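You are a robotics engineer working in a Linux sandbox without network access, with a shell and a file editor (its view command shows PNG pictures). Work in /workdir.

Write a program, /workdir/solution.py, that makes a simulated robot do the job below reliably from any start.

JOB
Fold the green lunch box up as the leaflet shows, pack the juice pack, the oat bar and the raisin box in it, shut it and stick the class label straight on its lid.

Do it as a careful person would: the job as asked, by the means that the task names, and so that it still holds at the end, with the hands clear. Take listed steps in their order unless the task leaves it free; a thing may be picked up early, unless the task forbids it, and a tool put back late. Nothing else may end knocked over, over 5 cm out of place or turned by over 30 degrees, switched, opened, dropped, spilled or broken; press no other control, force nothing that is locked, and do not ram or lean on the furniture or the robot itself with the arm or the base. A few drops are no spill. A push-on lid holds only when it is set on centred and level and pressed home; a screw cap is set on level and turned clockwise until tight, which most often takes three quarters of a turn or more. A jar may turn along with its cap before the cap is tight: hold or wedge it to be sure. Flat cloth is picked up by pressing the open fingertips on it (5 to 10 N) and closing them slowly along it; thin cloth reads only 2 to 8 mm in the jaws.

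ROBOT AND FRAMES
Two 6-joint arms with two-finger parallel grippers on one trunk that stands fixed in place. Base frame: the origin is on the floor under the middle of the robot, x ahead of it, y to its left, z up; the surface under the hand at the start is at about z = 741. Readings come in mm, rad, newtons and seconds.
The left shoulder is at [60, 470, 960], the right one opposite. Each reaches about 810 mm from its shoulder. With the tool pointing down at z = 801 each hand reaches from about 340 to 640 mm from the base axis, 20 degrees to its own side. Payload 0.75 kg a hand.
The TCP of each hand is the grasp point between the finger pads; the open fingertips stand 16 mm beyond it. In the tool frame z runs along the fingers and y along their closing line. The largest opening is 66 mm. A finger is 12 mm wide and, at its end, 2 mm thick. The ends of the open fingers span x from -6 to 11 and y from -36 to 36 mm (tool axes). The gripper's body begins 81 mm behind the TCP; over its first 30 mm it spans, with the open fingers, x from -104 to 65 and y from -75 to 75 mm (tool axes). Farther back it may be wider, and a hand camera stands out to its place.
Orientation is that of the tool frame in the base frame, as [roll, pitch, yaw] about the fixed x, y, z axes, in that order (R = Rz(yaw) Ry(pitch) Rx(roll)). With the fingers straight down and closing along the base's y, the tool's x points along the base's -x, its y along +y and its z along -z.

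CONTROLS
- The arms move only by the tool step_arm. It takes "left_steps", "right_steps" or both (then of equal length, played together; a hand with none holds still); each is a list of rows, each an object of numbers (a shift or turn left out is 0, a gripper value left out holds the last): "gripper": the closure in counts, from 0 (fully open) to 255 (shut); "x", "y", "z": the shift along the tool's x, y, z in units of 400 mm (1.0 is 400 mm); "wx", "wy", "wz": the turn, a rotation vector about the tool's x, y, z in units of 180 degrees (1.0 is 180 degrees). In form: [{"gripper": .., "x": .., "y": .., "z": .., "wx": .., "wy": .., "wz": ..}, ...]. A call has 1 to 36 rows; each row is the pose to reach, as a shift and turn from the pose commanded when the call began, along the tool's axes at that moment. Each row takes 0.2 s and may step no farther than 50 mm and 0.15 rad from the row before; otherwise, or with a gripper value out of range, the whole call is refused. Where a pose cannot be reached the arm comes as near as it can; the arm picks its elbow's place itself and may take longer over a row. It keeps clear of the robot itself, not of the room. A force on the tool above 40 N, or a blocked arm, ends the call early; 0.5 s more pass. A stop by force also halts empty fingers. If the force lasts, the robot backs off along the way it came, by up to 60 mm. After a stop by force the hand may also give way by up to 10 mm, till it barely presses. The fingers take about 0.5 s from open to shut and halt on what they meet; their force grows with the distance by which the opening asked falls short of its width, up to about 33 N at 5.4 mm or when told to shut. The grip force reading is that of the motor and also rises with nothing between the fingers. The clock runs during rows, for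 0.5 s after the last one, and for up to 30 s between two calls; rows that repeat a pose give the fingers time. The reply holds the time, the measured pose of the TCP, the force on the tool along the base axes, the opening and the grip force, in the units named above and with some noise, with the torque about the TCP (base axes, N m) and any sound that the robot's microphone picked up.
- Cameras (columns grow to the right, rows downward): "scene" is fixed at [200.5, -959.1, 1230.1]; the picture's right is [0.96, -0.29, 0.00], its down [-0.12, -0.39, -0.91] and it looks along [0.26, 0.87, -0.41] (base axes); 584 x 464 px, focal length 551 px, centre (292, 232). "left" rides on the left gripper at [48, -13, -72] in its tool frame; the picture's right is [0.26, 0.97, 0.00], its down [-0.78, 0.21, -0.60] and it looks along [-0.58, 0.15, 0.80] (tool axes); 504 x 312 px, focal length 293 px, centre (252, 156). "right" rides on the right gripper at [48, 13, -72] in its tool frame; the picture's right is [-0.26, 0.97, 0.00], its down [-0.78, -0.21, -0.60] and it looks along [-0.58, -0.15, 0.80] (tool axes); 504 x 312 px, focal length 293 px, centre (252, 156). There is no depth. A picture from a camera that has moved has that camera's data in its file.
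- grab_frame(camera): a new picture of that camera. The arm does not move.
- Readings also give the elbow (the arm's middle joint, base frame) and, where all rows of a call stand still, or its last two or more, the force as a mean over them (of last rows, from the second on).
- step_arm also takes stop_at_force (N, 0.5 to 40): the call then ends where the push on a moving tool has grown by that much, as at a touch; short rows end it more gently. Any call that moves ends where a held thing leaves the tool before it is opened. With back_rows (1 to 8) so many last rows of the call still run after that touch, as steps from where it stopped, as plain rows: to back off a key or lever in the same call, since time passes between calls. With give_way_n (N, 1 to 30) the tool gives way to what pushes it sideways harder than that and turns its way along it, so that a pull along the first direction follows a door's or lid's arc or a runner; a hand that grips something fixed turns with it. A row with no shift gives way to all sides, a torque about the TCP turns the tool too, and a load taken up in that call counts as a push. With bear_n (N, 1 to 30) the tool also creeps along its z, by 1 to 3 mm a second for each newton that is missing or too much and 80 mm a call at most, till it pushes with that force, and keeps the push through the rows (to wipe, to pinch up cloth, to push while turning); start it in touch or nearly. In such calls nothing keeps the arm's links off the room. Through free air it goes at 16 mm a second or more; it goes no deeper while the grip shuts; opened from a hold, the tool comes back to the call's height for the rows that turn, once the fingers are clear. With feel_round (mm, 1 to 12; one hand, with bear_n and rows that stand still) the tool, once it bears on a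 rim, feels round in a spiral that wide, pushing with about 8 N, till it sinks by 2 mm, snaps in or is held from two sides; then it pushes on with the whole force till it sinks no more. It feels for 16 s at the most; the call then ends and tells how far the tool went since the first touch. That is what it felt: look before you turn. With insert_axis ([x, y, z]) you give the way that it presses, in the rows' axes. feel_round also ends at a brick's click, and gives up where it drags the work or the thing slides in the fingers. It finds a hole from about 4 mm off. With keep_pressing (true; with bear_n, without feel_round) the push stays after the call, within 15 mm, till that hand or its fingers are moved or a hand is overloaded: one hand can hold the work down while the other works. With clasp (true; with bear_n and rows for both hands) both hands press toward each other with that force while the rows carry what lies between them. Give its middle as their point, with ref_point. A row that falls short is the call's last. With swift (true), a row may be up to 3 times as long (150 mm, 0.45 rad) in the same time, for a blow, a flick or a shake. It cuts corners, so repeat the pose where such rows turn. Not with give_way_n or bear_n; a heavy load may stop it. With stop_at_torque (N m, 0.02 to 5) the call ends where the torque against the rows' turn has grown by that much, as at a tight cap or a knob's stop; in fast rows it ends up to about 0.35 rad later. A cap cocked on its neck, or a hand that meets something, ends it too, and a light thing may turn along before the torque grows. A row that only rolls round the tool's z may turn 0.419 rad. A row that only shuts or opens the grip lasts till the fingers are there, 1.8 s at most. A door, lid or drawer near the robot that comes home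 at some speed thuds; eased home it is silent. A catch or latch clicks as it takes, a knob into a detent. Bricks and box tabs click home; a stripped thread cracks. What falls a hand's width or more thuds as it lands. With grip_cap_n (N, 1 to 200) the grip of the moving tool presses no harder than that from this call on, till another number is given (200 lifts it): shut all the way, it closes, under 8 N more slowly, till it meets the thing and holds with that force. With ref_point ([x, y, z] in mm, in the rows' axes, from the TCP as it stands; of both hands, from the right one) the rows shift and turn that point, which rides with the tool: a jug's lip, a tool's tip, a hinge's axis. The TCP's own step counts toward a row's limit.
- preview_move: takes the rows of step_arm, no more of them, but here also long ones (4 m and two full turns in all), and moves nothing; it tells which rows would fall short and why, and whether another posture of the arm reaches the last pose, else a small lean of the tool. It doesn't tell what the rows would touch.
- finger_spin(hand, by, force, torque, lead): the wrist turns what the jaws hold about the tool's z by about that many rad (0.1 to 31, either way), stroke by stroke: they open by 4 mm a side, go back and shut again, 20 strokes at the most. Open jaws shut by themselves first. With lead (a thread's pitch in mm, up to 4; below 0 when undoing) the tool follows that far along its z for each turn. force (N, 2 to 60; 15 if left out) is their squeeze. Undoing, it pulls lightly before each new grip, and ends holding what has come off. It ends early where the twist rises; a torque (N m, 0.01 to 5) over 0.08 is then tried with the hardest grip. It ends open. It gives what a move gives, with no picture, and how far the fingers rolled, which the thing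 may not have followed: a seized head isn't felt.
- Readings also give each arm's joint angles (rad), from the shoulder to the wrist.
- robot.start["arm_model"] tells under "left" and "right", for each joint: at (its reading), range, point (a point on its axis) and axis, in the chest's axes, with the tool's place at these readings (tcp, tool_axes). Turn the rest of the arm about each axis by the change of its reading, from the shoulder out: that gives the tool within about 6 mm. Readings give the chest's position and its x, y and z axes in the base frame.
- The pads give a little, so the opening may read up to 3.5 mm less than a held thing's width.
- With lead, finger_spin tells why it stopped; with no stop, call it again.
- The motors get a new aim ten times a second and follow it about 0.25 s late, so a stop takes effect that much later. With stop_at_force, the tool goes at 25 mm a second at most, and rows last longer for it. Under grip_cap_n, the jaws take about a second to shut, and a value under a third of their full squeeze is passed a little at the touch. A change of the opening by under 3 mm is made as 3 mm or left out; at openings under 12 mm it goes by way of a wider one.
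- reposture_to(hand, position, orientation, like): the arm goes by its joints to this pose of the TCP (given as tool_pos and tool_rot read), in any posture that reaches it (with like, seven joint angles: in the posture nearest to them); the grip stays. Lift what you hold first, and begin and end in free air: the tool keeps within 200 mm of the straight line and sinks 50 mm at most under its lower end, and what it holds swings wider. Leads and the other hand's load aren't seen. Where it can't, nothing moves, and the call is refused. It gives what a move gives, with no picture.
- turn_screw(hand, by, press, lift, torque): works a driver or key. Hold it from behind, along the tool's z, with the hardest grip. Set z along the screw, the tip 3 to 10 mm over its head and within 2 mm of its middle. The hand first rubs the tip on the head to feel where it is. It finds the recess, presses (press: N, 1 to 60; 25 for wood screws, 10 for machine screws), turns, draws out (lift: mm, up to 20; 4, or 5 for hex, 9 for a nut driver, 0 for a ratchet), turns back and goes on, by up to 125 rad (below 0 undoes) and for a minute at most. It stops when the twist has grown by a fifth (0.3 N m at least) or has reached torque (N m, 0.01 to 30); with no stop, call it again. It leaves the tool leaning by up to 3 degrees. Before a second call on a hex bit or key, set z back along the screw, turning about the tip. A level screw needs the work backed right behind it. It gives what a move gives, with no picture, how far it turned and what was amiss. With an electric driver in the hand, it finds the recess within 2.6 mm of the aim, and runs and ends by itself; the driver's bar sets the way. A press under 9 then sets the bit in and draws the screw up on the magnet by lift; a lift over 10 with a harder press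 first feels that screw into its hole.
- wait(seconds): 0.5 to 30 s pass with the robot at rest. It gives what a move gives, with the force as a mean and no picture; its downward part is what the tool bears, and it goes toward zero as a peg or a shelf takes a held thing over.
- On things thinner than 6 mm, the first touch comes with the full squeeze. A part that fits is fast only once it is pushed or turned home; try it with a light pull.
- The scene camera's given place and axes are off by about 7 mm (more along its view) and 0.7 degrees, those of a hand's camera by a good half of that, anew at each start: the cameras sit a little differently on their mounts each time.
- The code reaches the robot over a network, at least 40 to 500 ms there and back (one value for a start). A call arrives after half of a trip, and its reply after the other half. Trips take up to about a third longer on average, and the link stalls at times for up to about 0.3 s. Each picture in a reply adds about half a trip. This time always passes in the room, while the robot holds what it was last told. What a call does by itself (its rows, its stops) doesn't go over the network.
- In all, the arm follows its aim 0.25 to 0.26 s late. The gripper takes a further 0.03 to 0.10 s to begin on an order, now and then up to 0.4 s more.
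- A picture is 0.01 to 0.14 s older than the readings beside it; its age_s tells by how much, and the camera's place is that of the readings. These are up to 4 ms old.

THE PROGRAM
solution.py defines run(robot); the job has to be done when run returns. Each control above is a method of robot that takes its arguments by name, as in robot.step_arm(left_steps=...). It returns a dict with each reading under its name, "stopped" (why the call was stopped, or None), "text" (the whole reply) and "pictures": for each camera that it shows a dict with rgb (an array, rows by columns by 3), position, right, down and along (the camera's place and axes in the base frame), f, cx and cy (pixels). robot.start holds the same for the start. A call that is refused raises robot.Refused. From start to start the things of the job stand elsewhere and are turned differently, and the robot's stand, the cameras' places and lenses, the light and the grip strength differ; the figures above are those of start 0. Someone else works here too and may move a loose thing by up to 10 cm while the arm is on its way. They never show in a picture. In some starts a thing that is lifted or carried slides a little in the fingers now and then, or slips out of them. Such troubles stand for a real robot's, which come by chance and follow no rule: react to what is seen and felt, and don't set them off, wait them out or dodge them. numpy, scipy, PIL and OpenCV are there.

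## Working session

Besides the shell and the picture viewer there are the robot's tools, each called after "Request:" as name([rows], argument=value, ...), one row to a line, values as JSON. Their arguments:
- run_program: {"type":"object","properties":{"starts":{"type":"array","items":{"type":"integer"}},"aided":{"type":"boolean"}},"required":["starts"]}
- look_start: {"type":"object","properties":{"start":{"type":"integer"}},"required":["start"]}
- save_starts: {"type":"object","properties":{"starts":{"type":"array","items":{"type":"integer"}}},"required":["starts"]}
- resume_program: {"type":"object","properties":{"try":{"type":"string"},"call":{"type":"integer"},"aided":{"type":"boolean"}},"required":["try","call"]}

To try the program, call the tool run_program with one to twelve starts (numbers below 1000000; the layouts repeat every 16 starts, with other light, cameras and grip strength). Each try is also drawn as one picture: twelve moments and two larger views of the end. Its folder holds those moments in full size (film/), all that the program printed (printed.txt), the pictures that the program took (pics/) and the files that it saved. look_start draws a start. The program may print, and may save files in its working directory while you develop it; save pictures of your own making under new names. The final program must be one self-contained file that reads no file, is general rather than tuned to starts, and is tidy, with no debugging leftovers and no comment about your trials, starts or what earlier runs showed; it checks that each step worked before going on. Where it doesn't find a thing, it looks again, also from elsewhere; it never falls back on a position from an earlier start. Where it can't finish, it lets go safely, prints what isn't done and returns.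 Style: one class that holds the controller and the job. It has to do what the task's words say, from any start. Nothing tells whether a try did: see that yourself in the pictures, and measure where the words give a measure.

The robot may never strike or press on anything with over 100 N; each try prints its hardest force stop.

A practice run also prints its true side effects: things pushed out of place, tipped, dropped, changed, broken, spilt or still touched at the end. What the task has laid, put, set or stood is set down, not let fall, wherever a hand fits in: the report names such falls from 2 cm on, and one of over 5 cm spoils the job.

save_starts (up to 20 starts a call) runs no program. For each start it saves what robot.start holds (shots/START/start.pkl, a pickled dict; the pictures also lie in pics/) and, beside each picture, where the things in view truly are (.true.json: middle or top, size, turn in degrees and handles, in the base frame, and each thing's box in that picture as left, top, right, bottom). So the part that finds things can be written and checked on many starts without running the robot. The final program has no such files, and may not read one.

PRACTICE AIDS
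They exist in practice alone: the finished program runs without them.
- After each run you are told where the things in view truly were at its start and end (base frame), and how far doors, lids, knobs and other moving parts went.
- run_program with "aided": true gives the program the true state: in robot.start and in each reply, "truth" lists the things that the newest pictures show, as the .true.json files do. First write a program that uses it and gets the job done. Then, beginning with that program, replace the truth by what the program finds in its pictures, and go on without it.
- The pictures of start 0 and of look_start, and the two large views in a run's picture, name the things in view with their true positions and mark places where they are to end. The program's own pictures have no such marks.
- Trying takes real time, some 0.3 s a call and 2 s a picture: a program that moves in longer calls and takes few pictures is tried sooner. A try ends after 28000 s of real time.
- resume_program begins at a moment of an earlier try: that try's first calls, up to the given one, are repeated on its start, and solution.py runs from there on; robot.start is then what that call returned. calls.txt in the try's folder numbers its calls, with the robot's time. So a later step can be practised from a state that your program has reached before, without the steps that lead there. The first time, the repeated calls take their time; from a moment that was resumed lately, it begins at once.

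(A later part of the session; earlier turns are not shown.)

```bash
cd /workdir; cat dev/src/40_plan.py; cat dev/harness.py; cat /tmp/t.py /tmp/b.py; cat dev/build.py dev/o.sh
```

```text
    # ---- Planning ----

    def obstacles(self, hand, without=(), other_posture=None):
        """Points on everything but the box and this arm."""
        other = HANDS[hand == 'left']
        other_arm = self.arm_bodies(other, self.posture(other) if other_posture is None else other_posture, OPEN)
        return self.cloud(self.room_bodies(without) + other_arm + [(self.pedestal, shift(SHOULDER[hand]))])

    def clearance(self, hand, q, opening, points):
        """How far the arm, with what it carries, keeps from the points, the table and itself."""
        bodies = self.arm_bodies(hand, q, opening)
        bodies += [(body, bodies[0][1] @ pose) for body, pose in self.load]
        lowest = min(apply(pose, body.corners)[:, 2].min() for body, pose in bodies)
        return min(lowest - self.state[TABLE], self.gap(bodies, points), self.gap(bodies[4:6], self.cloud(bodies[3:4])) + 5)

    def joint_rows(self, hand, start, goal):
        """Postures from start to goal, near enough to each other to be rows."""
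        poses = [self.forward(hand, q) for q in np.linspace(start, goal, 9)]
        need = max(max(norm(b[:3, 3] - a[:3, 3]) / 34, norm(turn_between(a, b)) / 6.2) for a, b in zip(poses, poses[1:]))
        return np.linspace(start, goal, int(max(8 * need, np.abs(goal - start).max() / 0.25)) + 2)[1:]

    def route(self, hand, goal, opening):
        """A clear way to a posture, through raised postures if need be."""
        start = self.aim[hand] + self.offsets(hand)
        points = np.vstack([self.obstacles(hand), self.cloud(self.box_bodies())])
        ends = [self.clearance(hand, q, opening, points) - 2 for q in (start, goal)]
        for attempt in range(60):
            vias = [q - min(0.15 * attempt, 0.6) * vec(0, 1, 0, 0, 0, 0) + (attempt > 4) * self.random.normal(0, 0.2, 6)
                    for q in (start, goal)]
            if attempt > 4:
                vias = [q + (via - q) * self.random.uniform(0.3, 1.3) for q, via in zip((start, goal), vias)]
            stops = [start] + [np.clip(via, JOINT_LOW, JOINT_HIGH) for via in vias if attempt] + [goal]
            qs = np.vstack([self.joint_rows(hand, a, b) for a, b in zip(stops, stops[1:])])
            if all(self.clearance(hand, qs[i], opening, points) > min(18, ends[0] + 3 * i, ends[1] + 3 * max(len(qs) - 2 - i, 0))
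                   for i in self.random.permutation(len(qs))):
                return qs
        raise Setback('there is no clear way for the arm')

    def travel(self, hand, goal, opening=None):
        """Takes a hand to a true posture and makes it the working hand."""
        if hand != self.hand:
            self.park(self.hand)
        opening = self.opening[hand] if opening is None else opening
        qs = self.route(hand, goal, opening) - self.offsets(hand)
        self.hand = hand
        self.drive(hand, qs, [opening] * len(qs))
        if hand in self.adrift or np.abs(self.read_joints(hand) - qs[-1]).max() > 0.2:
            self.reposture(hand, qs[-1])

    def park(self, hand):
        if np.abs(self.posture(hand) - PARKED).max() > 0.15:
            self.hand = hand
            self.travel(hand, PARKED, OPEN)

    def look(self, target, toward=Z, distance=210.0, insist=4.0, hand=None, roll=None):
        """A hand camera's picture of the target, from as near to the given side as is handy."""
        hand = hand or self.hand
        sides = [unit(toward)] + [vec(cos(a) * cos(e), sin(a) * cos(e), sin(e)) for e in (78, 60, 42) for a in range(0, 360, 30)]
        cameras = np.array([frame(target + distance * side, -side, vec(1, 0.1, 0.01)) @ turn(Z, spin)
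                            for side in sides for spin in range(0, 360, 30)])
        qs = self.inverse(hand, cameras @ inv(MOUNT[hand]), 1)
        cost = norm(qs - self.posture(hand), axis=1) + insist * norm(cameras[:, :3, 2] + unit(toward), axis=1)
        if roll is not None:
            cost += 2 * np.abs(qs[:, 5] - roll)
        points = np.vstack([self.obstacles(hand), self.cloud(self.box_bodies())])
        for i in np.argsort(cost):
            if self.joint_room(qs[i:i + 1]) > 0 and self.clearance(hand, qs[i], OPEN, points) > 22:
                self.travel(hand, qs[i], OPEN)
                return self.snap(hand)
        raise Setback('there is no place to look from')

    @staticmethod
    def at_tip(pose, opening, finger=0):
        """The waypoint that puts the tip of a finger (-1 or 1), or the point between the tips, at a pose."""
        return pose @ shift(-TIP - finger * opening / 2 * Y), opening

    def stroke_is_clear(self, hand, qs, openings, things, panels):
        """The whole hand keeps off the things; all but the fingers keeps off the table and these panels."""
        return all(self.gap(self.arm_bodies(hand, qs[i], openings[i]), things) > 7 and self.clearance(hand, qs[i], None, panels) > 0.5
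                   for i in self.random.permutation(len(qs)))

    def review(self, doubts=(), slide=6.0):
        """Looks what a stroke has done to the box, from more sides if the first look leaves it in doubt."""
        self.loosen(slide)
        views = [self.snap('scene'), self.snap(self.hand)]
        for attempt in range(4):
            if self.observe(views, doubts):
                return
            toward = apply(turn(Z, self.state[YAW] + 50 * (-1) ** attempt), vec(0, -0.5, 1))
            hand_view = self.look(apply(self.footing(), vec(0, 20, 30)), toward, 260)
            views = [self.snap('scene'), hand_view]
        raise Setback('the box cannot be made out')

    def course(self, legs):
        """The poses and openings of a whole stroke, in coarse steps."""
        waypoints = sum(legs.values(), [])
        return self.rows(waypoints[:1] + waypoints, swing=12)

    def placed(self, place):
        """The estimate with the box at another place (x, y, yaw)."""
        state = self.state.copy()
        state[PLACE] = place
        return state

    def choose(self, stroke, margin=0.0):
        """The stroke with a hand, a first posture and a variant that make it; None if there are none."""
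        if self.overlap(self.footing()[None], stroke.support)[0] < -10 or self.gap(self.room_bodies(), apply(self.footing(), stroke.swept)) < 4:
            return None
        panels = self.cloud(self.box_bodies(without=stroke.moving))
        options = []
        for rank, variant in enumerate(stroke.variants):
            poses, openings = self.course(stroke.plan(**variant))
            for hand, bend in itertools.product(self.workers, (1, -1)):
                qs = self.inverse(hand, poses, bend)
                room = self.joint_room(qs)
                if room > margin:
                    cost = 0.2 * rank / len(stroke.variants) - min(room, 0.25) + 0.01 * norm(qs[0] - self.posture(hand))
                    options.append((cost, hand, qs, openings, variant))
        for _, hand, qs, openings, variant in sorted(options, key=lambda option: option[0]):
            if self.stroke_is_clear(hand, qs, openings, self.obstacles(hand, stroke.touching, PARKED), panels):
                return stroke, hand, qs[0], variant
        return None

    def perform(self, *strokes, may_shift=True):
        """Makes the first of the strokes that is within reach, once the hand has seen that the box is still there."""
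        for _ in range(10):
            choice = next(filter(None, map(self.choose, strokes)), None)
            if choice is None:
                if not may_shift:
                    break
                self.make_way(strokes)
                continue
            stroke, hand, q, variant = choice
            planned, opening = stroke.plan(**variant)['enter'][0]
            self.travel(hand, q, opening)
            self.loosen(1.0, 0.5)
            if not self.observe([self.snap('scene'), self.snap(hand)], scales=(2.5, 1, 1)):
                self.review()
                continue
            legs = stroke.plan(**variant)
            if norm(legs['enter'][0][0][:3, 3] - planned[:3, 3]) < 15:
                self.tries[stroke.name] += 1
                return stroke.act(legs, **variant)
        raise Setback(f'the hand cannot get there to {strokes[0].name}')

    def overlap(self, poses, points):
        """For each pose of the points, how far they lie within the part of the table that is known."""
        moved = poses[:, :2] @ np.insert(points, 3, 1, axis=1).T
        return -(self.table[:, :2] @ moved + self.table[:, 2:]).max((1, 2))

    def room_map(self, without=()):
        """Gives a function that tells for many moves of some points roughly how far they keep from the things."""
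        corner, free = vec(-400, -800, self.state[TABLE] - 4), np.ones((180, 250, 40), bool)

        def cells(moves, points):
            moved = np.float32(moves[:, :3] / 8) @ np.float32(np.insert(points, 3, 1, axis=1).T)
            return tuple(np.clip(np.int32(moved[:, i] - corner[i] / 8), 0, size - 1) for i, size in enumerate(free.shape))

        stand = [(self.pedestal, shift(shoulder)) for shoulder in SHOULDER.values()]
        free[cells(np.eye(4)[None], self.cloud(self.room_bodies(without) + stand))] = False
        distance = 8 * distance_transform_edt(free)
        return lambda moves, points: distance[cells(moves, points)].min(1)

    def scope(self, stroke, moves, distance, only=None):
        """For each way to make a stroke (or only one leg): its joint room and first posture after each move of the box."""
        panels = self.cloud(self.box_bodies(without=stroke.moving))
        supported = (self.overlap(moves @ self.footing(), stroke.support) > 0) & (distance(moves @ self.footing(), stroke.swept) > 14)
        for variant, hand in itertools.product(stroke.variants, self.workers):
            poses, openings = self.course({name: leg for name, leg in stroke.plan(**variant).items() if only in (None, name)})
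            bodies = [body for pose in poses for body in self.hand_bodies(hand, pose)]
            clear = min(self.gap(bodies, panels, 2), self.cloud(bodies)[:, 2].min() - self.state[TABLE]) > 1
            bodies += [body for waypoint in zip(poses, openings) for body in self.finger_bodies(*waypoint)]
            swept = thinned(self.cloud(bodies), 22)
            for bend in (1, -1):
                first = self.inverse(hand, moves @ poses[0], bend)
                room = self.joint_room(first[:, None]) * supported * clear
                for some in poses[::5] + [np.array(poses)]:
                    room[room > 0] = self.joint_room(self.inverse(hand, moves[room > 0, None] @ some, bend))
                room[room > 0] *= distance(moves[room > 0], swept) > 18
                yield room, first

    def make_way(self, strokes):
        """Slides the box toward the nearest place where one of the strokes can be made, as far as one grip goes."""
        state, distance = self.state, self.room_map()
        cells = corners(range(29), range(29), range(36))
        places = state[PLACE] + (cells - (14, 14, 0)) * (20, 20, 10)
        moves = standing(places, state[TABLE]) @ inv(self.footing())
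        leeway = np.minimum(distance(moves, thinned(self.cloud(self.box_bodies()), 18)),
                            self.overlap(moves @ self.footing(), self.panels['floor'].body.corners) + 30)
        here = (cells == (14, 14, 0)).all(1)
        free = leeway >= min(leeway[here][0], 15)
        cells, places, moves, here, cramp = cells[free], places[free], moves[free], here[free], np.maximum(40 - leeway[free], 0)
        graph, layers = self.slide_graph(cells, moves, cramp, distance)
        count, (cost, previous) = len(cells), csgraph.dijkstra(graph, True, here.argmax(), True)
        rooms = np.array([np.max([room for room, _ in self.scope(stroke, moves, distance)], 0) for stroke in strokes]).clip(0, 0.25)
        cost = np.where((rooms.max(0) > 0.05) & ~here, cost[:count] + 5 * cramp - 1500 * rooms.sum(0), np.inf)
        for _ in range(25):
            path = [cost.argmin()]
            if np.isinf(cost[path[0]]):
                break
            self.state = self.placed(places[path[0]])
            possible = any(self.choose(stroke, 0.04) for stroke in strokes)
            self.state = state
            cost[np.abs(cells - cells[path[0]]).max(1) <= 1] = np.inf
            while previous[path[0]] >= 0:
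                path.insert(0, previous[path[0]])
            held = np.array(list(itertools.takewhile(lambda node: node >= count, path[1:])))
            slide = layers[held[0] // count](places[held % count])
            if possible and self.choose(slide):
                return self.perform(slide, may_shift=False)
        raise Setback(f'there is no room to {strokes[0].name}')

    def expect(self, angles, spread=40, slide=12):
        """Looks how near some creases have come to the angles that a stroke should have left them at."""
        self.state = self.bent(angles)
        self.review([([name], 0, angle + spread) for name, angle in angles.items()], slide)

    def slide_graph(self, cells, moves, cramp, distance):
        """The efforts of sliding the box between cells: one layer of nodes for the box let go, and one for each grip on it."""
        pairs = cKDTree(cells, boxsize=(99, 99, 36)).query_pairs(1.8, output_type='ndarray')
        a, b = np.vstack([pairs, pairs[:, ::-1]]).T
        effort = norm(wrap(cells[a] - cells[b], 36), axis=1) * (10 + cramp[a] + cramp[b])
        layers, links = [None], []
        for way in (self.sliding, self.dragging):
            stroke = way(self.state[PLACE][None])
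            for (start, _), (room, posture) in zip(self.scope(stroke, moves, distance), self.scope(stroke, moves, distance, 'leave')):
                taken, held, base = np.flatnonzero(start > 0.03), np.flatnonzero(room > 0.03), len(layers) * len(cells)
                follows = (np.minimum(room[a], room[b]) > 0.03) & (np.abs(posture[a] - posture[b]).max(1) < 0.5)
                follows &= (cells[a, 2] == cells[b, 2]) | (way == self.sliding)
                links += [np.c_[a + base, b + base, effort][follows], np.c_[taken, taken + base, 400 - 200 * start[taken]],
                          np.c_[held + base, held, np.ones(len(held))]]
                layers.append(way)
        *ends, efforts = np.vstack(links).T
        return csr_matrix((efforts, np.int32(ends)), [len(layers) * len(cells)] * 2), layers


import builtins,pickle,base64,zlib,time,traceback
np.set_printoptions(precision=1,suppress=True,linewidth=220)
MOCK=None
_out=open('out.txt','w')
def print(*a): builtins.print(*a,file=_out,flush=True)
TN={'front':'front wall','back':'back wall','lid':'lid','flap':'tuck flap'}
for _s in SIDES:
    TN.update({f'{_s} front ear':f'{_s} front ear',f'{_s} back ear':f'{_s} back ear',f'{_s} outer':f'{_s} outer wall',f'{_s} top':f'{_s} wall top',f'{_s} inner':f'{_s} inner wall',f'{_s} wing':f'{_s} lid wing'})
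def abbr(n): return ''.join(w[0] for w in n.split()) if ' ' in n else {'lid':'lid'}.get(n,n[:2])
class Spy:
    def __init__(s,r): s.r=r; s.start=r.start; s.Refused=r.Refused; s.n=0; s.truth={}; s.new={}; s.note(r.start); s.log=[]
    def note(s,L):
        s.new={t['name'].replace('green lunch box ',''):t for t in L.get('truth') or []}; s.truth.update(s.new)
    def __getattr__(s,name):
        def call(**k):
            L=getattr(s.r,name)(**k); s.n+=1; s.note(L)
            if name!='grab_frame':
                extra=[l for l in L['text'].split('\n') if not l.startswith(('left_','right_','t:','chest','left joints','right joints','stops so far'))]
                if extra: print('  !',s.n,' '.join(extra).split(';')[0][:110])
            return L
        return call
KEEP=('aim','adrift','push','variant','command','friction','opening','hand','things','casts','state','covariance','load','workers','table','memory','clicks','done','tries')
class Dev(LunchBoxJob):
    verbose=0; cheat=False
    def __init__(s,robot):
        super().__init__(Spy(robot)); s.obs=[]; s.pics={}; s.ck={}
        if CKPT:
            d=pickle.loads(zlib.decompress(base64.b85decode(CKPT))); s.robot.n=d.pop('n'); s.robot.truth=d.pop('truth'); s.__dict__.update(d)
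    def mark(s,name):
        s.ck[name]=pickle.dumps(dict({k:getattr(s,k) for k in KEEP if hasattr(s,k)},n=s.robot.n,truth=s.robot.truth)); print('== MARK',name,s.robot.n,'t',s.reply['t'],'cpu',round(time.process_time()))
    def prepare(s,cam,pic):
        v=super().prepare(cam,pic); v.n=s.robot.n
        s.pics[v.n,cam]=dict(pic={k:x for k,x in pic.items() if k!='rgb'},reply={k:x for k,x in s.reply.items() if k not in('pictures','truth','text','arm_model')},truth=s.robot.new,state=s.state.copy())
        return v
    def brief(s,T=None):
        T=s.robot.new if T is None else T; b=T.get('green lunch box'); o=''
        if b: o='d%s %.1f t%s '%(apply(inv(s.footing()),vec(*b['centre'])-1.5*Z),wrap(b['yaw']-s.state[YAW]),b['tilt'])
        return o+' '.join('%s=%.0f'%(abbr(n),T[t]['now']) for n,t in TN.items() if t in T and abs(T[t]['now']-s.angle(n))>1.5)
    def observe(s,views,doubts=(),*a,**k):
        s.obs.append(dict(views=[(v.n,v.camera) for v in views],doubts=doubts,a=a,k=k,state=s.state.copy(),cov=s.covariance.copy(),things=pickle.dumps({n:(t.body.corners,t.pose) for n,t in s.things.items()}),casts={c:[np.median(x,0)] if x else [] for c,x in s.casts.items()},truth=dict(s.robot.truth)))
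        old=s.state.copy(); ok=super().observe(views,doubts,*a,**k); T={}
        for v in views: T.update(s.pics[v.n,v.camera]['truth'])
        s.obs[-1].update(after=s.state.copy(),seen=T,ok=ok)
        print('obs%d'%(len(s.obs)-1),views[-1].n,''.join(v.camera[0] for v in views),'ok' if ok else 'FAIL','%d/%d'%s.quality[::-1],'mv %.0f %.0f'%(norm((s.state-old)[:2]),(s.state-old)[YAW]),' '.join('%s:%.0f'%(abbr(n) if n!='floor' else 'tip',s.angle(n)) for n,p in s.panels.items() if abs(s.state-old)[p.index]>2),'|',s.brief(T))
        if s.cheat:
            for n,t in TN.items():
                if t in T and abs(T[t]['now']-s.angle(n))>3: s.state[s.panels[n].index]=T[t]['now']
        return ok
    def move(s,w,*a,**k):
        try: super().move(w,*a,**k)
        finally:
            if s.verbose:
                R=s.footing()[:3,:3]
                print('  mv',s.robot.n,'err',(apply(s.tool(),TIP)-apply(w[-1][0],TIP))@R,'F',(np.array(s.reply[s.hand+'_contact_force'])@R).round(),'w %.0f/%.1f %.0f'%(w[-1][1],s.width(),s.reply[s.hand+'_gripper_force']),'p%.0f'%s.push,*([np.int32(1000*(s.read_joints(s.hand)-s.aim[s.hand])),''.join('-0+'[int(round(f))+1] for f in s.friction[s.hand])] if s.verbose>1 else []))
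            if s.trace: s.S('  >')
    trace=False; shown={}
    def S(s,tag,all=False):
        s.robot.grab_frame(camera='scene'); T=s.robot.truth; b=T['green lunch box']; o=[]
        for n,t in TN.items():
            if t in T and abs(T[t]['now']-s.shown.get(n,0))>1.5: o.append('%s=%.0f'%(abbr(n),T[t]['now'])); s.shown[n]=T[t]['now']
        if o or tag!='  >': print(tag,s.robot.n,'t%.0f w%.1f p%.0f'%(s.reply['t'],s.width(),s.push),'box %.0f %.0f'%tuple(apply(inv(s.footing()),vec(*b['centre']))[:2]),round(wrap(b['yaw']-s.state[YAW])),b['tilt'],*o)
    def perform(s,*strokes,**k):
        def spy(st):
            def act(legs,**v):
                d=s.state[:3]-SHOULDER[s.hand]
                print('DO',s.robot.n,'t%.0f'%s.reply['t'],st.name,st.plan.__qualname__.split('.')[1],s.hand[0],*[x if isinstance(x,str) else np.int32(x) for x in v.values()],'@%.0f %.0f %.0f'%(*s.state[:2],wrap(s.state[YAW])),'r%.0f/%.0f'%(norm(d[:2]),wrap(s.state[YAW]-bearing(d))))
                if MOCK: MOCK.doing=st.name
                return st.act(legs,**v)
            return st._replace(act=act)
        return super().perform(*map(spy,strokes),**k)
    def why(s,st,hand='left',chart=True):
        make,variants,moving=st.plan,st.variants,st.moving
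        R=np.arange(260,661,50); A=np.arange(-180,180,10); M=np.full((len(R),len(A)),-1.); PP=s.panel_poses()
        for v in variants:
            poses,_=s.course(make(**v)); B=[(b,p) for p in poses for b in [s.lens[hand]]+s.gripper]
            g={n:s.gap(B,apply(PP[n],s.panels[n].body.cloud)) for n in s.panels if n not in moving}; g['table']=min(apply(p,b.corners)[:,2].min() for b,p in B)-s.state[TABLE]
            bad={n:round(x) for n,x in g.items() if x<1}
            if bad: print(*v.values(),bad); continue
            mv=np.array([[s.footing(s.placed((60+r,SHOULDER[hand][1],a))) for a in A] for r in R])@inv(s.footing())
            for b in(1,-1): M=np.maximum(M,s.joint_room(s.inverse(hand,mv[:,:,None]@np.array(poses),b)))
        d=s.state[:3]-SHOULDER[hand]; print('    -180     -90      0        90   now r %.0f yaw %.0f'%(norm(d[:2]),wrap(s.state[YAW]-bearing(d))))
        for r,m in zip(R,M):
            if chart and m.max()>0: print(r,''.join('#' if x>.15 else '+' if x>0 else '.' for x in m))
    def check_things(s):
        T=s.robot.truth; o=''
        for n,t in s.things.items():
            k={'feeder':'class label'}.get(n,n)
            if k in T: o+=' %s %s %.1f'%(n[:3],t.pose[:3,3]-T[k]['centre'],wrap(bearing(t.pose[:,0])-T[k]['yaw'],180))
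        print('things',o)
    def angles(s,cam='scene'):
        s.snap(cam); T=s.robot.truth; print('   now',' '.join('%s=%.0f'%(abbr(n),T[t]['now']) for n,t in TN.items() if t in T and abs(T[t]['now'])>2))
def run(robot):
    j=Dev(robot)
    try: test(j)
    except Exception as e: print(*['%s:%d'%(f.name,f.lineno) for f in traceback.extract_tb(e.__traceback__)][1:],repr(e))
    finally:
        j.mark('end'); pickle.dump(dict(obs=j.obs,pics=j.pics,ck=j.ck),open('log.pkl','wb'))
def st(j,tag,*names):
    j.snap('scene'); T=j.robot.truth; b=T['green lunch box']
    print(tag,j.robot.n,'w%.1f'%j.width(),'box',apply(inv(j.footing()),vec(*b['centre']))[:2].round(),round(wrap(b['yaw']-j.state[YAW])),b['tilt'],*['%s=%.1f'%(abbr(n),T[TN[n]]['now']) for n in TN if any(k in n for k in names)],(np.array(j.reply[j.hand+'_contact_force'])@j.footing()[:3,:3]).round())
def tray(j,n=36,until=None,most=2):
    j.tries.clear()
    for k in range(n):
        S=j.tray_strokes()
        if not S or until and until in S[0].name: return
        if any(c>(5 if s.startswith('lift') else most) for s,c in j.tries.items() if 'box' not in s): return print('GIVE UP',dict(j.tries))
        j.perform(*S); j.mark('s%d'%j.robot.n)
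def test(j):
    j.cheat=True
    def spy(r):
        def act(legs,**v):
            j.variant=v; j.mark('roll'); j.trace=True; r.act(legs,**v); j.trace=False
        return r._replace(act=act)
    j.perform(*map(spy,j.tray_strokes()))
# usage: build.py [try mark] < test.py
import sys,glob,pickle,base64,zlib
src=''.join(open(f).read() for f in sorted(glob.glob('/workdir/dev/src/*.py')))
ck=''
if len(sys.argv)>2:
    d=glob.glob(f'/workdir/runs/{sys.argv[1]}*')[0]; b=pickle.load(open(d+'/log.pkl','rb'))['ck'][sys.argv[2]]
    ck=base64.b85encode(zlib.compress(b)).decode(); print('resume',d.split('/')[-1],pickle.loads(b)['n'])
t=sys.stdin.read(); open('/workdir/dev/last_test.py','w').write(t)
s=src+'\nCKPT=%r\n'%ck+open('/workdir/dev/harness.py').read()+t
compile(s,'s','exec'); open('/workdir/solution.py','w').write(s)
#!/bin/bash
# o.sh [pattern-to-drop] : out.txt of the latest run(s)
n=$(ls /workdir/runs | sort | tail -1 | cut -d_ -f1)
for d in /workdir/runs/${n}_*; do echo "# $(basename $d)"; grep -Ev "${1:-^obs.* ok }" $d/out.txt | cut -c1-${W:-200} | head -${N:-70}; done
```

```bash
cd /workdir; cat runs/081_start0/out.txt | cut -c1-170 | head -40; echo; grep -n "MARK roll" -A48 runs/080_start0/out.txt | cut -c1-150
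```

```text
obs0 343 sr ok 114/124 mv 2 0 ro:48 | d[-4.  -2.1 -0.5] 0.0 t0 rbe=83 rt=1
DO 343 t734 lock the right wall rolling r 22 1 @547 -183 -54 r565/-85
== MARK roll 343 t 733.8 cpu 1
  > 345 t737 w30.2 p0 box -4 -2 0 0 fr=87 ba=87 lfe=90 lbe=89 lo=90 lt=85 li=94 lw=-6 rfe=83 rbe=83 ro=47
  > 347 t739 w2.6 p0 box -5 -4 0 0 rfe=86 rbe=86 ro=64 rt=4 ri=4
  > 349 t742 w1.7 p0 box -0 -2 -3 1 lt=81 li=98 rfe=90 rbe=90 ro=90 rt=31 ri=18
  > 351 t744 w17.4 p0 box -19 8 -8 0 ri=15
  > 353 t745 w17.7 p4 box -19 8 -8 0 rt=34
  > 355 t747 w26.1 p4 box -21 7 -8 0 ri=10
  > 357 t748 w26.4 p7 box -21 7 -8 0 rt=42
  > 359 t750 w33.3 p7 box -22 7 -8 0 rt=33 ri=8
  > 361 t750 w33.6 p9 box -22 7 -8 0 rt=37
  > 363 t752 w36.5 p9 box -77 22 -12 0 rfe=85 rbe=85 ro=56 rt=19 ri=6
  > 367 t755 w36.5 p1 box -80 23 -11 0 ro=53
  > 369 t757 w1.7 p1 box -95 -4 -1 3 ro=50
  > 371 t759 w1.7 p1 box -93 -4 0 4 ro=48 rt=38 ri=16
  > 373 t760 w2.0 p4 box -96 -7 0 3 ba=88 rfe=84 ro=46
  > 375 t763 w66.1 p4 box -98 -11 -1 0 ro=52 rt=19 ri=6
  > 385 t770 w42.0 p1 box -98 -11 -1 0 ro=48
  > 387 t771 w34.8 p1 box -97 -11 0 0 rbe=82 ro=35 rt=24 ri=8
  > 389 t774 w13.0 p10 box -90 -13 1 0 rbe=79 ro=24 rt=71 ri=6
  > 431 t999 w65.8 p0 box -106 -11 -3 0 rfe=92 rbe=85 ro=27 rt=48
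  > 433 t1000 w66.1 p0 box -107 -10 -3 0 rfe=84 rbe=80
obs1 435 sr FAIL 52/133 mv 0 0  | d[-76.5 -10.4  -0.5] -3.0 t0 ro=27 rt=48 ri=6
obs2 437 sr ok 126/208 mv 74 -1 fr:83 rfe:80 rbe:79 | d[-2.6 -8.2 -0.5] -1.6 t0 fr=88 ba=88 rfe=84
== MARK end 438 t 1007.4 cpu 5

64:== MARK roll 265 t 603.1 cpu 37
65-  > 267 t606 w29.6 p0 box -5 -3 0 0 fr=84 lbe=66 lo=38
66-  > 269 t609 w1.7 p0 box -0 -2 0 0 ba=69 lbe=77 lo=62 lt=6 li=6
67-  > 271 t612 w1.7 p0 box -3 -2 -1 0 lfe=89 lbe=88 lo=88 lt=30 li=22
68-  > 273 t614 w17.4 p0 box -3 -2 -1 0 lbe=94 lo=90 lt=41 li=20
69-  > 275 t615 w17.4 p5 box -2 -3 -1 0 lbe=96 lt=56
70-  > 277 t616 w26.1 p5 box -2 -3 -1 0 lbe=92 lo=88 lt=58
71-  > 279 t619 w32.5 p5 box -1 -4 0 0 lt=62
72-  > 281 t621 w35.7 p5 box 1 -4 0 0 lo=86 lt=66 li=23
73-  > 283 t623 w35.4 p5 box 1 -4 0 0 lbe=94 li=29
74-  > 285 t625 w0.0 p5 box 16 -11 1 0 lbe=96 lo=88 li=24
75-  > 287 t627 w0.0 p5 box 18 -12 1 0 lbe=94 lt=64 li=33
76-  > 289 t630 w65.8 p5 box 36 -12 2 0 fr=82 lbe=99 lo=90 li=31
77-  > 291 t632 w66.1 p5 box 37 -11 1 0 lt=62 li=39
78-  > 293 t633 w66.1 p5 box 37 -11 1 0 lfe=91 lbe=98 lt=54 li=60
79-  > 295 t634 w44.7 p5 box 31 -12 1 0 lbe=96 lt=53 li=67
80-  > 297 t636 w41.8 p5 box 26 -12 1 0 lbe=93 lt=47 li=84
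81-  ! 298 stopped in row 3 (right hand): the held thing left the tool
82-  > 299 t637 w35.4 p0 box 26 -11 0 0 lbe=89 lt=40 li=102
83-  ! 300 stopped in row 1 (right hand): the held thing left the tool
84-  > 301 t638 w34.8 p0 box 26 -12 0 0 lt=37 li=104
85-  > 303 t639 w35.1 p5 box 26 -12 0 0 ba=70
86-  > 307 t642 w26.7 p10 box 25 -10 -1 0 li=113
87-  > 314 t672 w12.5 p0 box 24 -12 -1 2 ba=80 lt=52 li=122
88-  > 316 t673 w8.1 p0 box 27 -12 -1 1 lt=57
89-  > 321 t684 w8.4 p21 box 28 -19 -1 0 lt=62 li=118 rbe=78
90-  > 323 t692 w9.0 p22 box 28 -19 -1 0 ba=82 lt=65 li=114
91-  > 325 t700 w11.0 p23 box 28 -19 -1 0 lt=70 li=110
92-  > 327 t708 w13.9 p25 box 28 -19 -1 0 lt=77 li=104
93-  ! 328 heard: click, click
94-  > 329 t716 w16.5 p26 box 28 -19 0 0 ba=83 lt=82 li=99 rbe=80
95-  > 331 t724 w19.1 p27 box 28 -19 0 0 fr=84 lt=86 li=94
96-  > 333 t725 w38.6 p14 box 29 -19 0 0 fr=87 ba=87 rbe=83
97-obs33 339 sr ok 86/102 mv 15 0 fr:84 | d[-4.6 -4.1 -0.6] 0.2 t0 fr=87 lt=85 li=94 rbe=83
98-== MARK end 339 t 728.2 cpu 38
```

```bash
cd /workdir; cat dev/ed.py; python3 - <<'E'
import sys; sys.path.insert(0,'dev')
from ed import *
sub('rolling',"""through((85, 56, 24, 25), (87, 54, 36, 100), spacing=25)])""","""(86, 44, 19, 8.5), (86, 50, 21, 17), through((86, 56, 23, 25), (87, 54, 36, 100), spacing=25)])""")
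sub('rolling',"""            self.bear_down(legs['lead'][held:] + legs""","""            self.insist(legs['lead'][held - 1:held + 3], push=8, dwell=1)
            self.bear_down(legs['lead'][held + 3:] + legs""")
sub('rolling',"range(40)","range(16)")
E
python3 dev/build.py 080 end < /tmp/b.py
```

```text
import re,glob
def F(n): return glob.glob(f'/workdir/dev/src/{n}*.py')[0]
def sub(n,a,b):
    s=open(F(n)).read(); assert s.count(a)==1,(s.count(a),a); open(F(n),'w').write(s.replace(a,b))
def put(n,text):
    "replace (or append) whole methods"
    for m in re.split(r'(?m)(?<!@staticmethod\n)^(?=    (?:@staticmethod|def ))',text.strip('\n')+'\n'):
        if not m.strip(): continue
        name=re.search(r'def (\w+)',m).group(1); m=m.rstrip('\n')+'\n\n'
        for f in sorted(glob.glob('/workdir/dev/src/*.py')):
            s=open(f).read(); k=find(name,s)
            if k: open(f,'w').write(s[:k.start()]+m+s[k.end():]); break
        else: open(F(n),'a').write(m)
def find(name,s): return re.search(r'(?ms)^(    @staticmethod\n)?    def %s\(.*?(?=^    (?:@|def |# ----)|^\S|\Z)'%name,s)
def drop(*names):
    for name in names:
        for f in glob.glob('/workdir/dev/src/*.py'):
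            s=open(f).read(); k=find(name,s)
            if k: open(f,'w').write(s[:k.start()]+s[k.end():])
if __name__=='__main__':
    import sys
    for name in sys.argv[1:]:
        for f in glob.glob('/workdir/dev/src/*.py'):
            k=find(name,open(f).read())
            if k: print(k.group(0),end='')
resume 080_start0 339Traceback (most recent call last):
  File "<stdin>", line 3, in <module>
  File "/workdir/dev/ed.py", line 4, in sub
    s=open(F(n)).read(); assert s.count(a)==1,(s.count(a),a); open(F(n),'w').write(s.replace(a,b))
           ~^^^
  File "/workdir/dev/ed.py", line 2, in F
    def F(n): return glob.glob(f'/workdir/dev/src/{n}*.py')[0]
                     ~~~~~~~~~~~~~~~~~~~~~~~~~~~~~~~~~~~~~~^^^
IndexError: list index out of range
```

```bash
cd /workdir; cat >> dev/ed.py <<'E'
def rep(a,b):
    "replace unique text anywhere"
    hits=[f for f in glob.glob('/workdir/dev/src/*.py') if a in open(f).read()]
    assert len(hits)==1 and open(hits[0]).read().count(a)==1,(hits,a)
    s=open(hits[0]).read(); open(hits[0],'w').write(s.replace(a,b))
E
python3 - <<'E'
import sys; sys.path.insert(0,'dev')
from ed import *
rep("""through((85, 56, 24, 25), (87, 54, 36, 100), spacing=25)])""","""(86, 44, 19, 8.5), (86, 50, 21, 17), through((86, 56, 23, 25), (87, 54, 36, 100), spacing=25)])""")
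rep("""            self.bear_down(legs['lead'][held:] + legs""","""            self.insist(legs['lead'][held - 1:held + 3], push=8, dwell=1)
            self.bear_down(legs['lead'][held + 3:] + legs""")
rep("for _ in range(40):\n                if self.width()","for _ in range(16):\n                if self.width()")
E
python3 dev/build.py 080 end < /tmp/b.py
```

```text
resume 080_start0 339
```

Request:
resume_program(try="080_start0", call=339, aided=true)

```text
start 0: the program ran to its end; ended at 789 s after 63 calls; force stops 0; side effects: none; picture: runs/082_start0/film.png
truly, at the start (base frame, mm): green lunch box middle [346.0, -134.0, 742.0], turned -60.0 degrees; juice pack middle [426.0, -389.0, 756.0], turned 12.0 degrees; green lunch box inside top [350.0, -132.0, 744.0], turned -60.0 degrees; oat bar middle [534.0, -466.0, 749.0], turned 138.0 degrees; raisin box middle [294.0, -412.0, 750.0], turned 49.0 degrees; class label middle [629.0, 252.0, 816.0], turned -122.0 degrees; green lunch box left outer wall middle [282.0, -24.0, 742.0], turned to -0.0 degrees (shut 90.0, open 0.0); green lunch box left wall top middle [266.0, 4.0, 742.0], turned to 0.0 degrees (shut 90.0, open 0.0); green lunch box left inner wall middle [250.0, 32.0, 742.0], turned to 0.0 degrees (shut 90.0, open 0.0); green lunch box left front ear middle [216.0, -72.0, 742.0], turned to -0.0 degrees (shut 90.0, open 0.0); green lunch box left back ear middle [358.0, 9.0, 742.0], turned to 0.0 degrees (shut 90.0, open 0.0); green lunch box front wall middle [274.0, -176.0, 742.0], turned to 0.0 degrees (shut 90.0, open 0.0); green lunch box back wall middle [418.0, -93.0, 742.0], turned to -0.0 degrees (shut 90.0, open 0.0); green lunch box left lid wing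 middle [435.0, 42.0, 742.0], turned to 0.0 degrees (shut 90.0, open 0.0); green lunch box right front ear middle [335.0, -278.0, 742.0], turned to -0.0 degrees (shut 90.0, open 0.0); green lunch box lid middle [489.0, -52.0, 742.0], turned to -0.0 degrees (shut 90.0, open 0.0)
truly, at the end (base frame, mm): green lunch box middle [477.0, -99.0, 742.0], turned -57.0 degrees; juice pack middle [422.0, -401.0, 756.0], turned 11.0 degrees; green lunch box inside top [481.0, -97.0, 744.0], turned -57.0 degrees; oat bar middle [534.0, -466.0, 749.0], turned 138.0 degrees; raisin box middle [294.0, -412.0, 750.0], turned 49.0 degrees; class label middle [629.0, 252.0, 816.0], turned -122.0 degrees; green lunch box right lid wing middle [585.0, -158.0, 853.0], turned to 0.2 degrees (shut 90.0, open 0.0); green lunch box right inner wall middle [564.0, -233.0, 796.0], turned to 4.1 degrees (shut 90.0, open 0.0); green lunch box right front ear middle [504.0, -198.0, 771.0], turned to 83.7 degrees (shut 90.0, open 0.0); green lunch box right wall top middle [561.0, -229.0, 765.0], turned to 57.0 degrees (shut 90.0, open 0.0); green lunch box tuck flap middle [530.0, -65.0, 930.0], turned to -0.5 degrees (shut 90.0, open 0.0); green lunch box right back ear middle [559.0, -166.0, 771.0], turned to 75.7 degrees (shut 90.0, open 0.0); green lunch box right outer wall middle [546.0, -205.0, 752.0], turned to 18.9 degrees (shut 90.0, open 0.0); green lunch box lid middle [526.0, -67.0, 853.0], turned to -0.8 degrees (shut 90.0, open 0.0); green lunch box front wall middle [431.0, -129.0, 771.0], turned to 87.8 degrees (shut 90.0, open 0.0); green lunch box back wall middle [523.0, -69.0, 771.0], turned to 87.9 degrees (shut 90.0, open 0.0)
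truly, parts that move: green lunch box left outer wall turns from 90 (shut) to 0 (open) degrees: -0 at the start, -0 to 89.6 on the way, 89.6 at the end; green lunch box left wall top turns from 90 (shut) to 0 (open) degrees: 0 at the start, 0 to 80.7 on the way, 80.6 at the end; green lunch box left inner wall turns from 90 (shut) to 0 (open) degrees: 0 at the start, 0 to 98.6 on the way, 98.6 at the end; green lunch box left front ear turns from 90 (shut) to 0 (open) degrees: -0 at the start, -0 to -0 on the way, -0 at the end; green lunch box left back ear turns from 90 (shut) to 0 (open) degrees: 0 at the start, 0 to 0 on the way, 0 at the end; green lunch box front wall turns from 90 (shut) to 0 (open) degrees: 0 at the start, 0 to 87.9 on the way, 87.8 at the end; green lunch box back wall turns from 90 (shut) to 0 (open) degrees: -0 at the start, -0 to 87.9 on the way, 87.9 at the end; green lunch box left lid wing turns from 90 (shut) to 0 (open) degrees: 0 at the start, -6.5 to 0 on the way, -6.5 at the end
```

```bash
cd /workdir; dev/o.sh
```

```text
# 082_start0
DO 343 t734 lock the right wall rolling r 22 1 @547 -183 -54 r565/-84
== MARK roll 343 t 733.7 cpu 1
  > 345 t737 w30.2 p0 box -4 -2 0 0 fr=87 ba=87 lfe=90 lbe=89 lo=90 lt=85 li=94 lw=-6 rfe=83 rbe=83 ro=47
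  > 347 t739 w2.6 p0 box -4 -3 0 0 rfe=86 rbe=86 ro=64 rt=4 ri=4
  > 349 t742 w1.7 p0 box 1 -2 -3 1 lt=81 li=98 rfe=90 rbe=90 ro=90 rt=32 ri=18
  > 351 t744 w2.0 p8 box 1 -1 -4 1 rt=38 ri=14
  > 353 t745 w9.3 p8 box 0 -1 -4 0 rt=53
  > 355 t747 w13.0 p8 box -4 2 -3 0 rt=61 ri=12
  > 357 t749 w17.4 p8 box -4 1 -4 0 ro=86 rt=76
  > 359 t751 w26.1 p8 box -5 -0 -4 0 ro=88 rt=80
  > 361 t752 w26.1 p4 box -6 0 -4 0 rt=75
  > 363 t754 w32.2 p4 box -7 1 -4 0 lid=-2 rt=77 ri=10
  > 365 t755 w36.2 p4 box -8 1 -5 0 rt=81
  > 367 t757 w36.2 p4 box -7 0 -5 0 lid=-4 ro=89 rt=84
  > 369 t759 w0.0 p4 box -11 -3 -5 0 lid=-2 rt=82
  > 375 t765 w65.8 p1 box -20 -3 -5 0 rfe=87 rbe=87 ro=69 rt=56 ri=4
  > 377 t767 w65.8 p1 box -20 -3 -5 5 ro=60 rt=100 ri=9
  > 381 t769 w65.8 p8 box -20 -2 -5 5 ri=7
  > 383 t770 w66.1 p14 box -19 -2 -5 11 rt=103 ri=5
  > 385 t772 w44.9 p14 box -76 23 -14 19 rfe=83 rbe=83 ro=44 rt=66 ri=4
  > 387 t773 w44.7 p4 box -76 7 -5 0 ro=42 rt=58
  > 389 t774 w42.0 p4 box -75 2 -3 16 ro=47
  > 391 t776 w33.3 p4 box -51 -5 1 51 rfe=87 rbe=87 ro=69 rt=67
  > 393 t779 w2.0 p10 box -96 -8 0 1 rfe=84 rbe=76 ro=5 rt=82
  > 395 t780 w65.8 p0 box -109 -7 -3 0 rfe=90 ro=19 rt=57
  > 397 t781 w65.8 p0 box -109 -7 -3 0 rfe=84
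obs1 399 sr FAIL 49/135 mv 0 0  | d[-79.2  -7.3  -0.5] -3.0 t0 rbe=76 ro=19 rt=57 ri=4
== MARK end 402 t 788.3 cpu 6
```

```bash
cd /workdir; ls runs/082_start0/pics | head -30; ls runs/082_start0/pics | wc -l; cat dev/mont.py; head -12 runs/082_start0/calls.txt | cut -c1-150
```

```text
388_right.json
388_right.png
391_scene.json
391_scene.png
392_right.json
392_right.png
394_scene.json
394_scene.png
396_scene.json
396_scene.png
398_scene.json
398_scene.png
400_scene.json
400_scene.png
402_scene.json
402_scene.png
404_scene.json
404_scene.png
406_scene.json
406_scene.png
408_scene.json
408_scene.png
410_scene.json
410_scene.png
412_scene.json
412_scene.png
414_scene.json
414_scene.png
416_scene.json
416_scene.png
68
import sys
from PIL import Image, ImageDraw
# usage: mont.py out cols scale rot files...
out,cols,sc,rot=sys.argv[1],int(sys.argv[2]),float(sys.argv[3]),int(sys.argv[4])
ims=[]
for f in sys.argv[5:]:
    im=Image.open(f).convert('RGB').rotate(rot,expand=True)
    im=im.resize((int(im.width*sc),int(im.height*sc)),Image.LANCZOS)
    ImageDraw.Draw(im).text((2,2),f.split('/')[-1],fill=(255,255,0))
    ims.append(im)
w=max(i.width for i in ims);h=max(i.height for i in ims)
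W=Image.new('RGB',(w*min(cols,len(ims)),h*((len(ims)+cols-1)//cols)))
for k,i in enumerate(ims): W.paste(i,(w*(k%cols),h*(k//cols)))
W.save(out)
1 1.0 s reposture_to
2 2.0 s reposture_to
3 2.1 s grab_frame
4 2.7 s grab_frame
5 8.1 s step_arm
6 9.8 s step_arm
7 9.8 s grab_frame
8 10.5 s grab_frame
9 11.0 s grab_frame
10 16.1 s step_arm
11 16.2 s grab_frame
12 16.5 s grab_frame
```

```bash
cd /workdir; cat > /tmp/crop.py <<'E'
import sys,json,numpy as np
from PIL import Image,ImageDraw
# crop.py run x y z half scale cols n...
run=sys.argv[1]; P=np.array(list(map(float,sys.argv[2:5]))); h=int(sys.argv[5]); sc=float(sys.argv[6]); cols=int(sys.argv[7])
import glob
d=glob.glob(f'/workdir/runs/{run}*')[0]; ims=[]
for n in sys.argv[8:]:
    f=glob.glob(f'{d}/pics/{int(n):03d}_*.png')[0]; J=json.load(open(f[:-3]+'json'))
    k=lambda *a:[J[x] for x in a if x in J][0]
    v=P-np.array(k('position')); z=v@np.array(k('along')); u=k('cx')+k('f')*(v@np.array(k('right')))/z; w=k('cy')+k('f')*(v@np.array(k('down')))/z
    im=Image.open(f).convert('RGB').crop((int(u-h),int(w-h*.8),int(u+h),int(w+h*.8))); im=im.resize((int(im.width*sc),int(im.height*sc)),Image.LANCZOS); ImageDraw.Draw(im).text((2,2),n,fill=(255,255,0)); ims.append(im)
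w,hh=ims[0].size; W=Image.new('RGB',(w*cols,hh*((len(ims)+cols-1)//cols)))
for k,i in enumerate(ims): W.paste(i,(w*(k%cols),hh*(k//cols)))
W.save('/tmp/c.png')
E
cat runs/082_start0/pics/400_scene.json | head -c 400; python3 /tmp/crop.py 082 590 -250 810 60 3 3 398 400 406 412 416 418
```

```text
{"position": [200.5, -959.1, 1230.1], "right": [0.9575, -0.2885, 0.0], "down": [-0.1186, -0.3937, -0.9116], "along": [0.2629, 0.8728, -0.4111], "f": 551.2, "cx": 292.0, "cy": 232.0, "age_s": 0.023}
```

View /tmp/c.png

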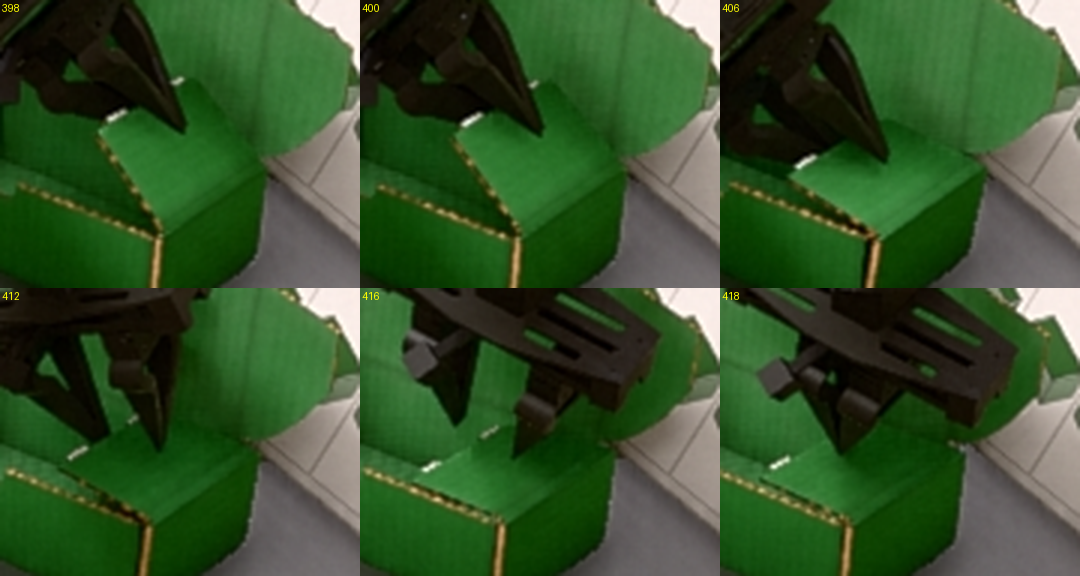

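```bash
cd /workdir; python3 - <<'E'
import sys; sys.path.insert(0,'dev')
from ed import *
rep("""            at = self.across(names[0], 0, flip, x * pitch, self.footing() @ shift(-30 * x * X))
            low = self.across(names[0], 6 * x, flip, x * (pitch + 4), self.footing() @ shift(-30 * x * X))
""","""            at = self.across(names[0], 0, flip, x * pitch, self.footing())
            low = self.across(names[0], 6 * x, flip, x * (pitch + 4), self.footing())
""")
rep("""swap=[at(vec(-20, 64), 77, 0), at(vec(-22, 63.5), 104, 0), at(vec(-47, 63), 104, OPEN, INNER),
                                    at(vec(-47, 59), 82, OPEN, INNER), at(vec(-50, 51), 86, OPEN, INNER)],""",
"""swap=[at(vec(-33, 64), 77, 7, OUTER), at(vec(-40, 63.5), 102, 7, INNER), at(vec(-40, 63), 102, 62, INNER),
                                    at(vec(-40, 59), 84, 62, INNER), at(vec(-40, 52), 86, 62, INNER)],""")
rep("""legs['push'], 14, stride=8, swing=5, dwell=1)""","""legs['push'], 14, stride=3.5, swing=5, dwell=1)""")
rep("""            self.state[:3] = apply(self.footing(), -30 * x * X)
""","")
E
python3 dev/build.py 080 end < /tmp/b.py
```

```text
resume 080_start0 339
```

Request:
resume_program(try="080_start0", call=339, aided=true)

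```text
start 0: the program ran to its end; ended at 825 s after 78 calls; force stops 0; side effects: none; picture: runs/083_start0/film.png
truly, at the start (base frame, mm): green lunch box middle [346.0, -134.0, 742.0], turned -60.0 degrees; juice pack middle [426.0, -389.0, 756.0], turned 12.0 degrees; green lunch box inside top [350.0, -132.0, 744.0], turned -60.0 degrees; oat bar middle [534.0, -466.0, 749.0], turned 138.0 degrees; raisin box middle [294.0, -412.0, 750.0], turned 49.0 degrees; class label middle [629.0, 252.0, 816.0], turned -122.0 degrees; green lunch box left outer wall middle [282.0, -24.0, 742.0], turned to -0.0 degrees (shut 90.0, open 0.0); green lunch box left wall top middle [266.0, 4.0, 742.0], turned to 0.0 degrees (shut 90.0, open 0.0); green lunch box left inner wall middle [250.0, 32.0, 742.0], turned to 0.0 degrees (shut 90.0, open 0.0); green lunch box left front ear middle [216.0, -72.0, 742.0], turned to -0.0 degrees (shut 90.0, open 0.0); green lunch box left back ear middle [358.0, 9.0, 742.0], turned to 0.0 degrees (shut 90.0, open 0.0); green lunch box front wall middle [274.0, -176.0, 742.0], turned to 0.0 degrees (shut 90.0, open 0.0); green lunch box back wall middle [418.0, -93.0, 742.0], turned to -0.0 degrees (shut 90.0, open 0.0); green lunch box left lid wing middle [435.0, 42.0, 742.0], turned to 0.0 degrees (shut 90.0, open 0.0); green lunch box right front ear middle [335.0, -278.0, 742.0], turned to -0.0 degrees (shut 90.0, open 0.0); green lunch box lid middle [489.0, -52.0, 742.0], turned to -0.0 degrees (shut 90.0, open 0.0)
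truly, at the end (base frame, mm): green lunch box middle [534.0, -187.0, 742.0], turned -56.0 degrees; juice pack middle [422.0, -401.0, 756.0], turned 11.0 degrees; oat bar middle [534.0, -466.0, 749.0], turned 138.0 degrees; raisin box middle [294.0, -412.0, 750.0], turned 49.0 degrees; class label middle [629.0, 252.0, 816.0], turned -122.0 degrees; green lunch box right lid wing middle [641.0, -246.0, 853.0], turned to 0.2 degrees (shut 90.0, open 0.0); green lunch box right wall top middle [587.0, -266.0, 801.0], turned to 82.3 degrees (shut 90.0, open 0.0); green lunch box lid middle [581.0, -156.0, 853.0], turned to -0.9 degrees (shut 90.0, open 0.0); green lunch box right inner wall middle [584.0, -263.0, 773.0], turned to 96.9 degrees (shut 90.0, open 0.0); green lunch box right outer wall middle [588.0, -269.0, 772.0], turned to 89.6 degrees (shut 90.0, open 0.0); green lunch box tuck flap middle [583.0, -154.0, 930.0], turned to -0.3 degrees (shut 90.0, open 0.0); green lunch box back wall middle [579.0, -157.0, 771.0], turned to 88.9 degrees (shut 90.0, open 0.0); green lunch box front wall middle [488.0, -218.0, 771.0], turned to 89.0 degrees (shut 90.0, open 0.0); green lunch box left wall top middle [481.0, -108.0, 801.0], turned to 80.6 degrees (shut 90.0, open 0.0); green lunch box left inner wall middle [483.0, -111.0, 773.0], turned to 98.6 degrees (shut 90.0, open 0.0); green lunch box left lid wing middle [523.0, -64.0, 853.0], turned to -6.5 degrees (shut 90.0, open 0.0)
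truly, parts that move: green lunch box left outer wall turns from 90 (shut) to 0 (open) degrees: -0 at the start, -0 to 89.6 on the way, 89.6 at the end; green lunch box left wall top turns from 90 (shut) to 0 (open) degrees: 0 at the start, 0 to 80.7 on the way, 80.6 at the end; green lunch box left inner wall turns from 90 (shut) to 0 (open) degrees: 0 at the start, 0 to 98.6 on the way, 98.6 at the end; green lunch box left front ear turns from 90 (shut) to 0 (open) degrees: -0 at the start, -0 to -0 on the way, -0 at the end; green lunch box left back ear turns from 90 (shut) to 0 (open) degrees: 0 at the start, 0 to 0 on the way, 0 at the end; green lunch box front wall turns from 90 (shut) to 0 (open) degrees: 0 at the start, 0 to 89 on the way, 89 at the end; green lunch box back wall turns from 90 (shut) to 0 (open) degrees: -0 at the start, -0 to 88.9 on the way, 88.9 at the end; green lunch box left lid wing turns from 90 (shut) to 0 (open) degrees: 0 at the start, -6.5 to 0 on the way, -6.5 at the end
```

```bash
cd /workdir; dev/o.sh
```

```text
# 083_start0
DO 343 t734 lock the right wall rolling r 22 1 @547 -183 -54 r565/-85
== MARK roll 343 t 733.8 cpu 1
  > 345 t737 w30.2 p0 box -4 -2 0 0 fr=87 ba=87 lfe=90 lbe=89 lo=90 lt=85 li=94 lw=-6 rfe=83 rbe=83 ro=47
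  > 347 t739 w2.6 p0 box -5 -4 0 0 rfe=86 rbe=86 ro=64 rt=4 ri=4
  > 349 t742 w1.7 p0 box 1 -2 -3 1 lt=81 li=98 rfe=90 rbe=90 ro=90 rt=31 ri=18
  > 351 t744 w2.0 p8 box 1 -2 -3 0 rt=35 ri=16
  > 353 t745 w8.7 p8 box -1 -2 -4 0 rt=50
  > 355 t746 w13.9 p8 box -1 -2 -4 0 rt=59
  > 357 t748 w18.0 p8 box -2 -1 -4 0 rt=69 ri=14
  > 359 t749 w25.8 p8 box -4 -1 -4 0 rt=72
  > 363 t752 w32.2 p6 box -6 -1 -4 0 lid=-2 rt=75
  > 365 t754 w36.2 p6 box -7 0 -5 0 rt=80
  > 367 t755 w36.0 p4 box -8 2 -5 0 rt=75 ri=12
  > 369 t757 w36.0 p4 box -9 2 -5 0 rt=81
  > 371 t760 w7.0 p4 box -13 -3 -6 0 ro=81 rt=85
  > 373 t762 w7.0 p4 box -14 -4 -6 0 rfe=88 rbe=88 rt=88
  > 375 t766 w62.1 p4 box -15 -4 -6 0 rt=93
  > 377 t768 w61.8 p1 box -15 -3 -6 0 ro=76 rt=90
  > 379 t769 w62.1 p1 box -16 -3 -6 0 rt=93
  > 381 t771 w62.1 p1 box -15 -0 -5 0 rt=84 ri=26
  > 383 t772 w62.1 p6 box -15 -0 -5 0 rt=80 ri=32
  > 385 t774 w45.2 p6 box -12 -1 -5 0 rt=78 ri=35
  > 387 t775 w44.9 p12 box -13 -2 -5 0 ro=80 rt=53 ri=72
  > 389 t776 w41.2 p12 box -9 -4 -4 0 ro=88 rt=84 ri=60
  > 391 t778 w41.5 p2 box -3 -1 -3 2 ri=56
  > 393 t779 w34.8 p2 box -9 -4 0 0 rt=92 ri=60
  > 395 t782 w16.8 p10 box -7 -1 0 0 rt=81 ri=86
  > 400 t800 w14.5 p0 box -5 -5 0 0 ro=90 rt=75 ri=104
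  ! 406 heard: click, click
  > 407 t812 w8.4 p21 box -5 -6 0 0 rt=80 ri=101
  > 409 t820 w9.0 p22 box -5 -6 0 0 rt=82 ri=98
  > 411 t822 w28.7 p11 box -4 -13 -2 0 fr=89 ba=89
== MARK end 417 t 824.6 cpu 3
```

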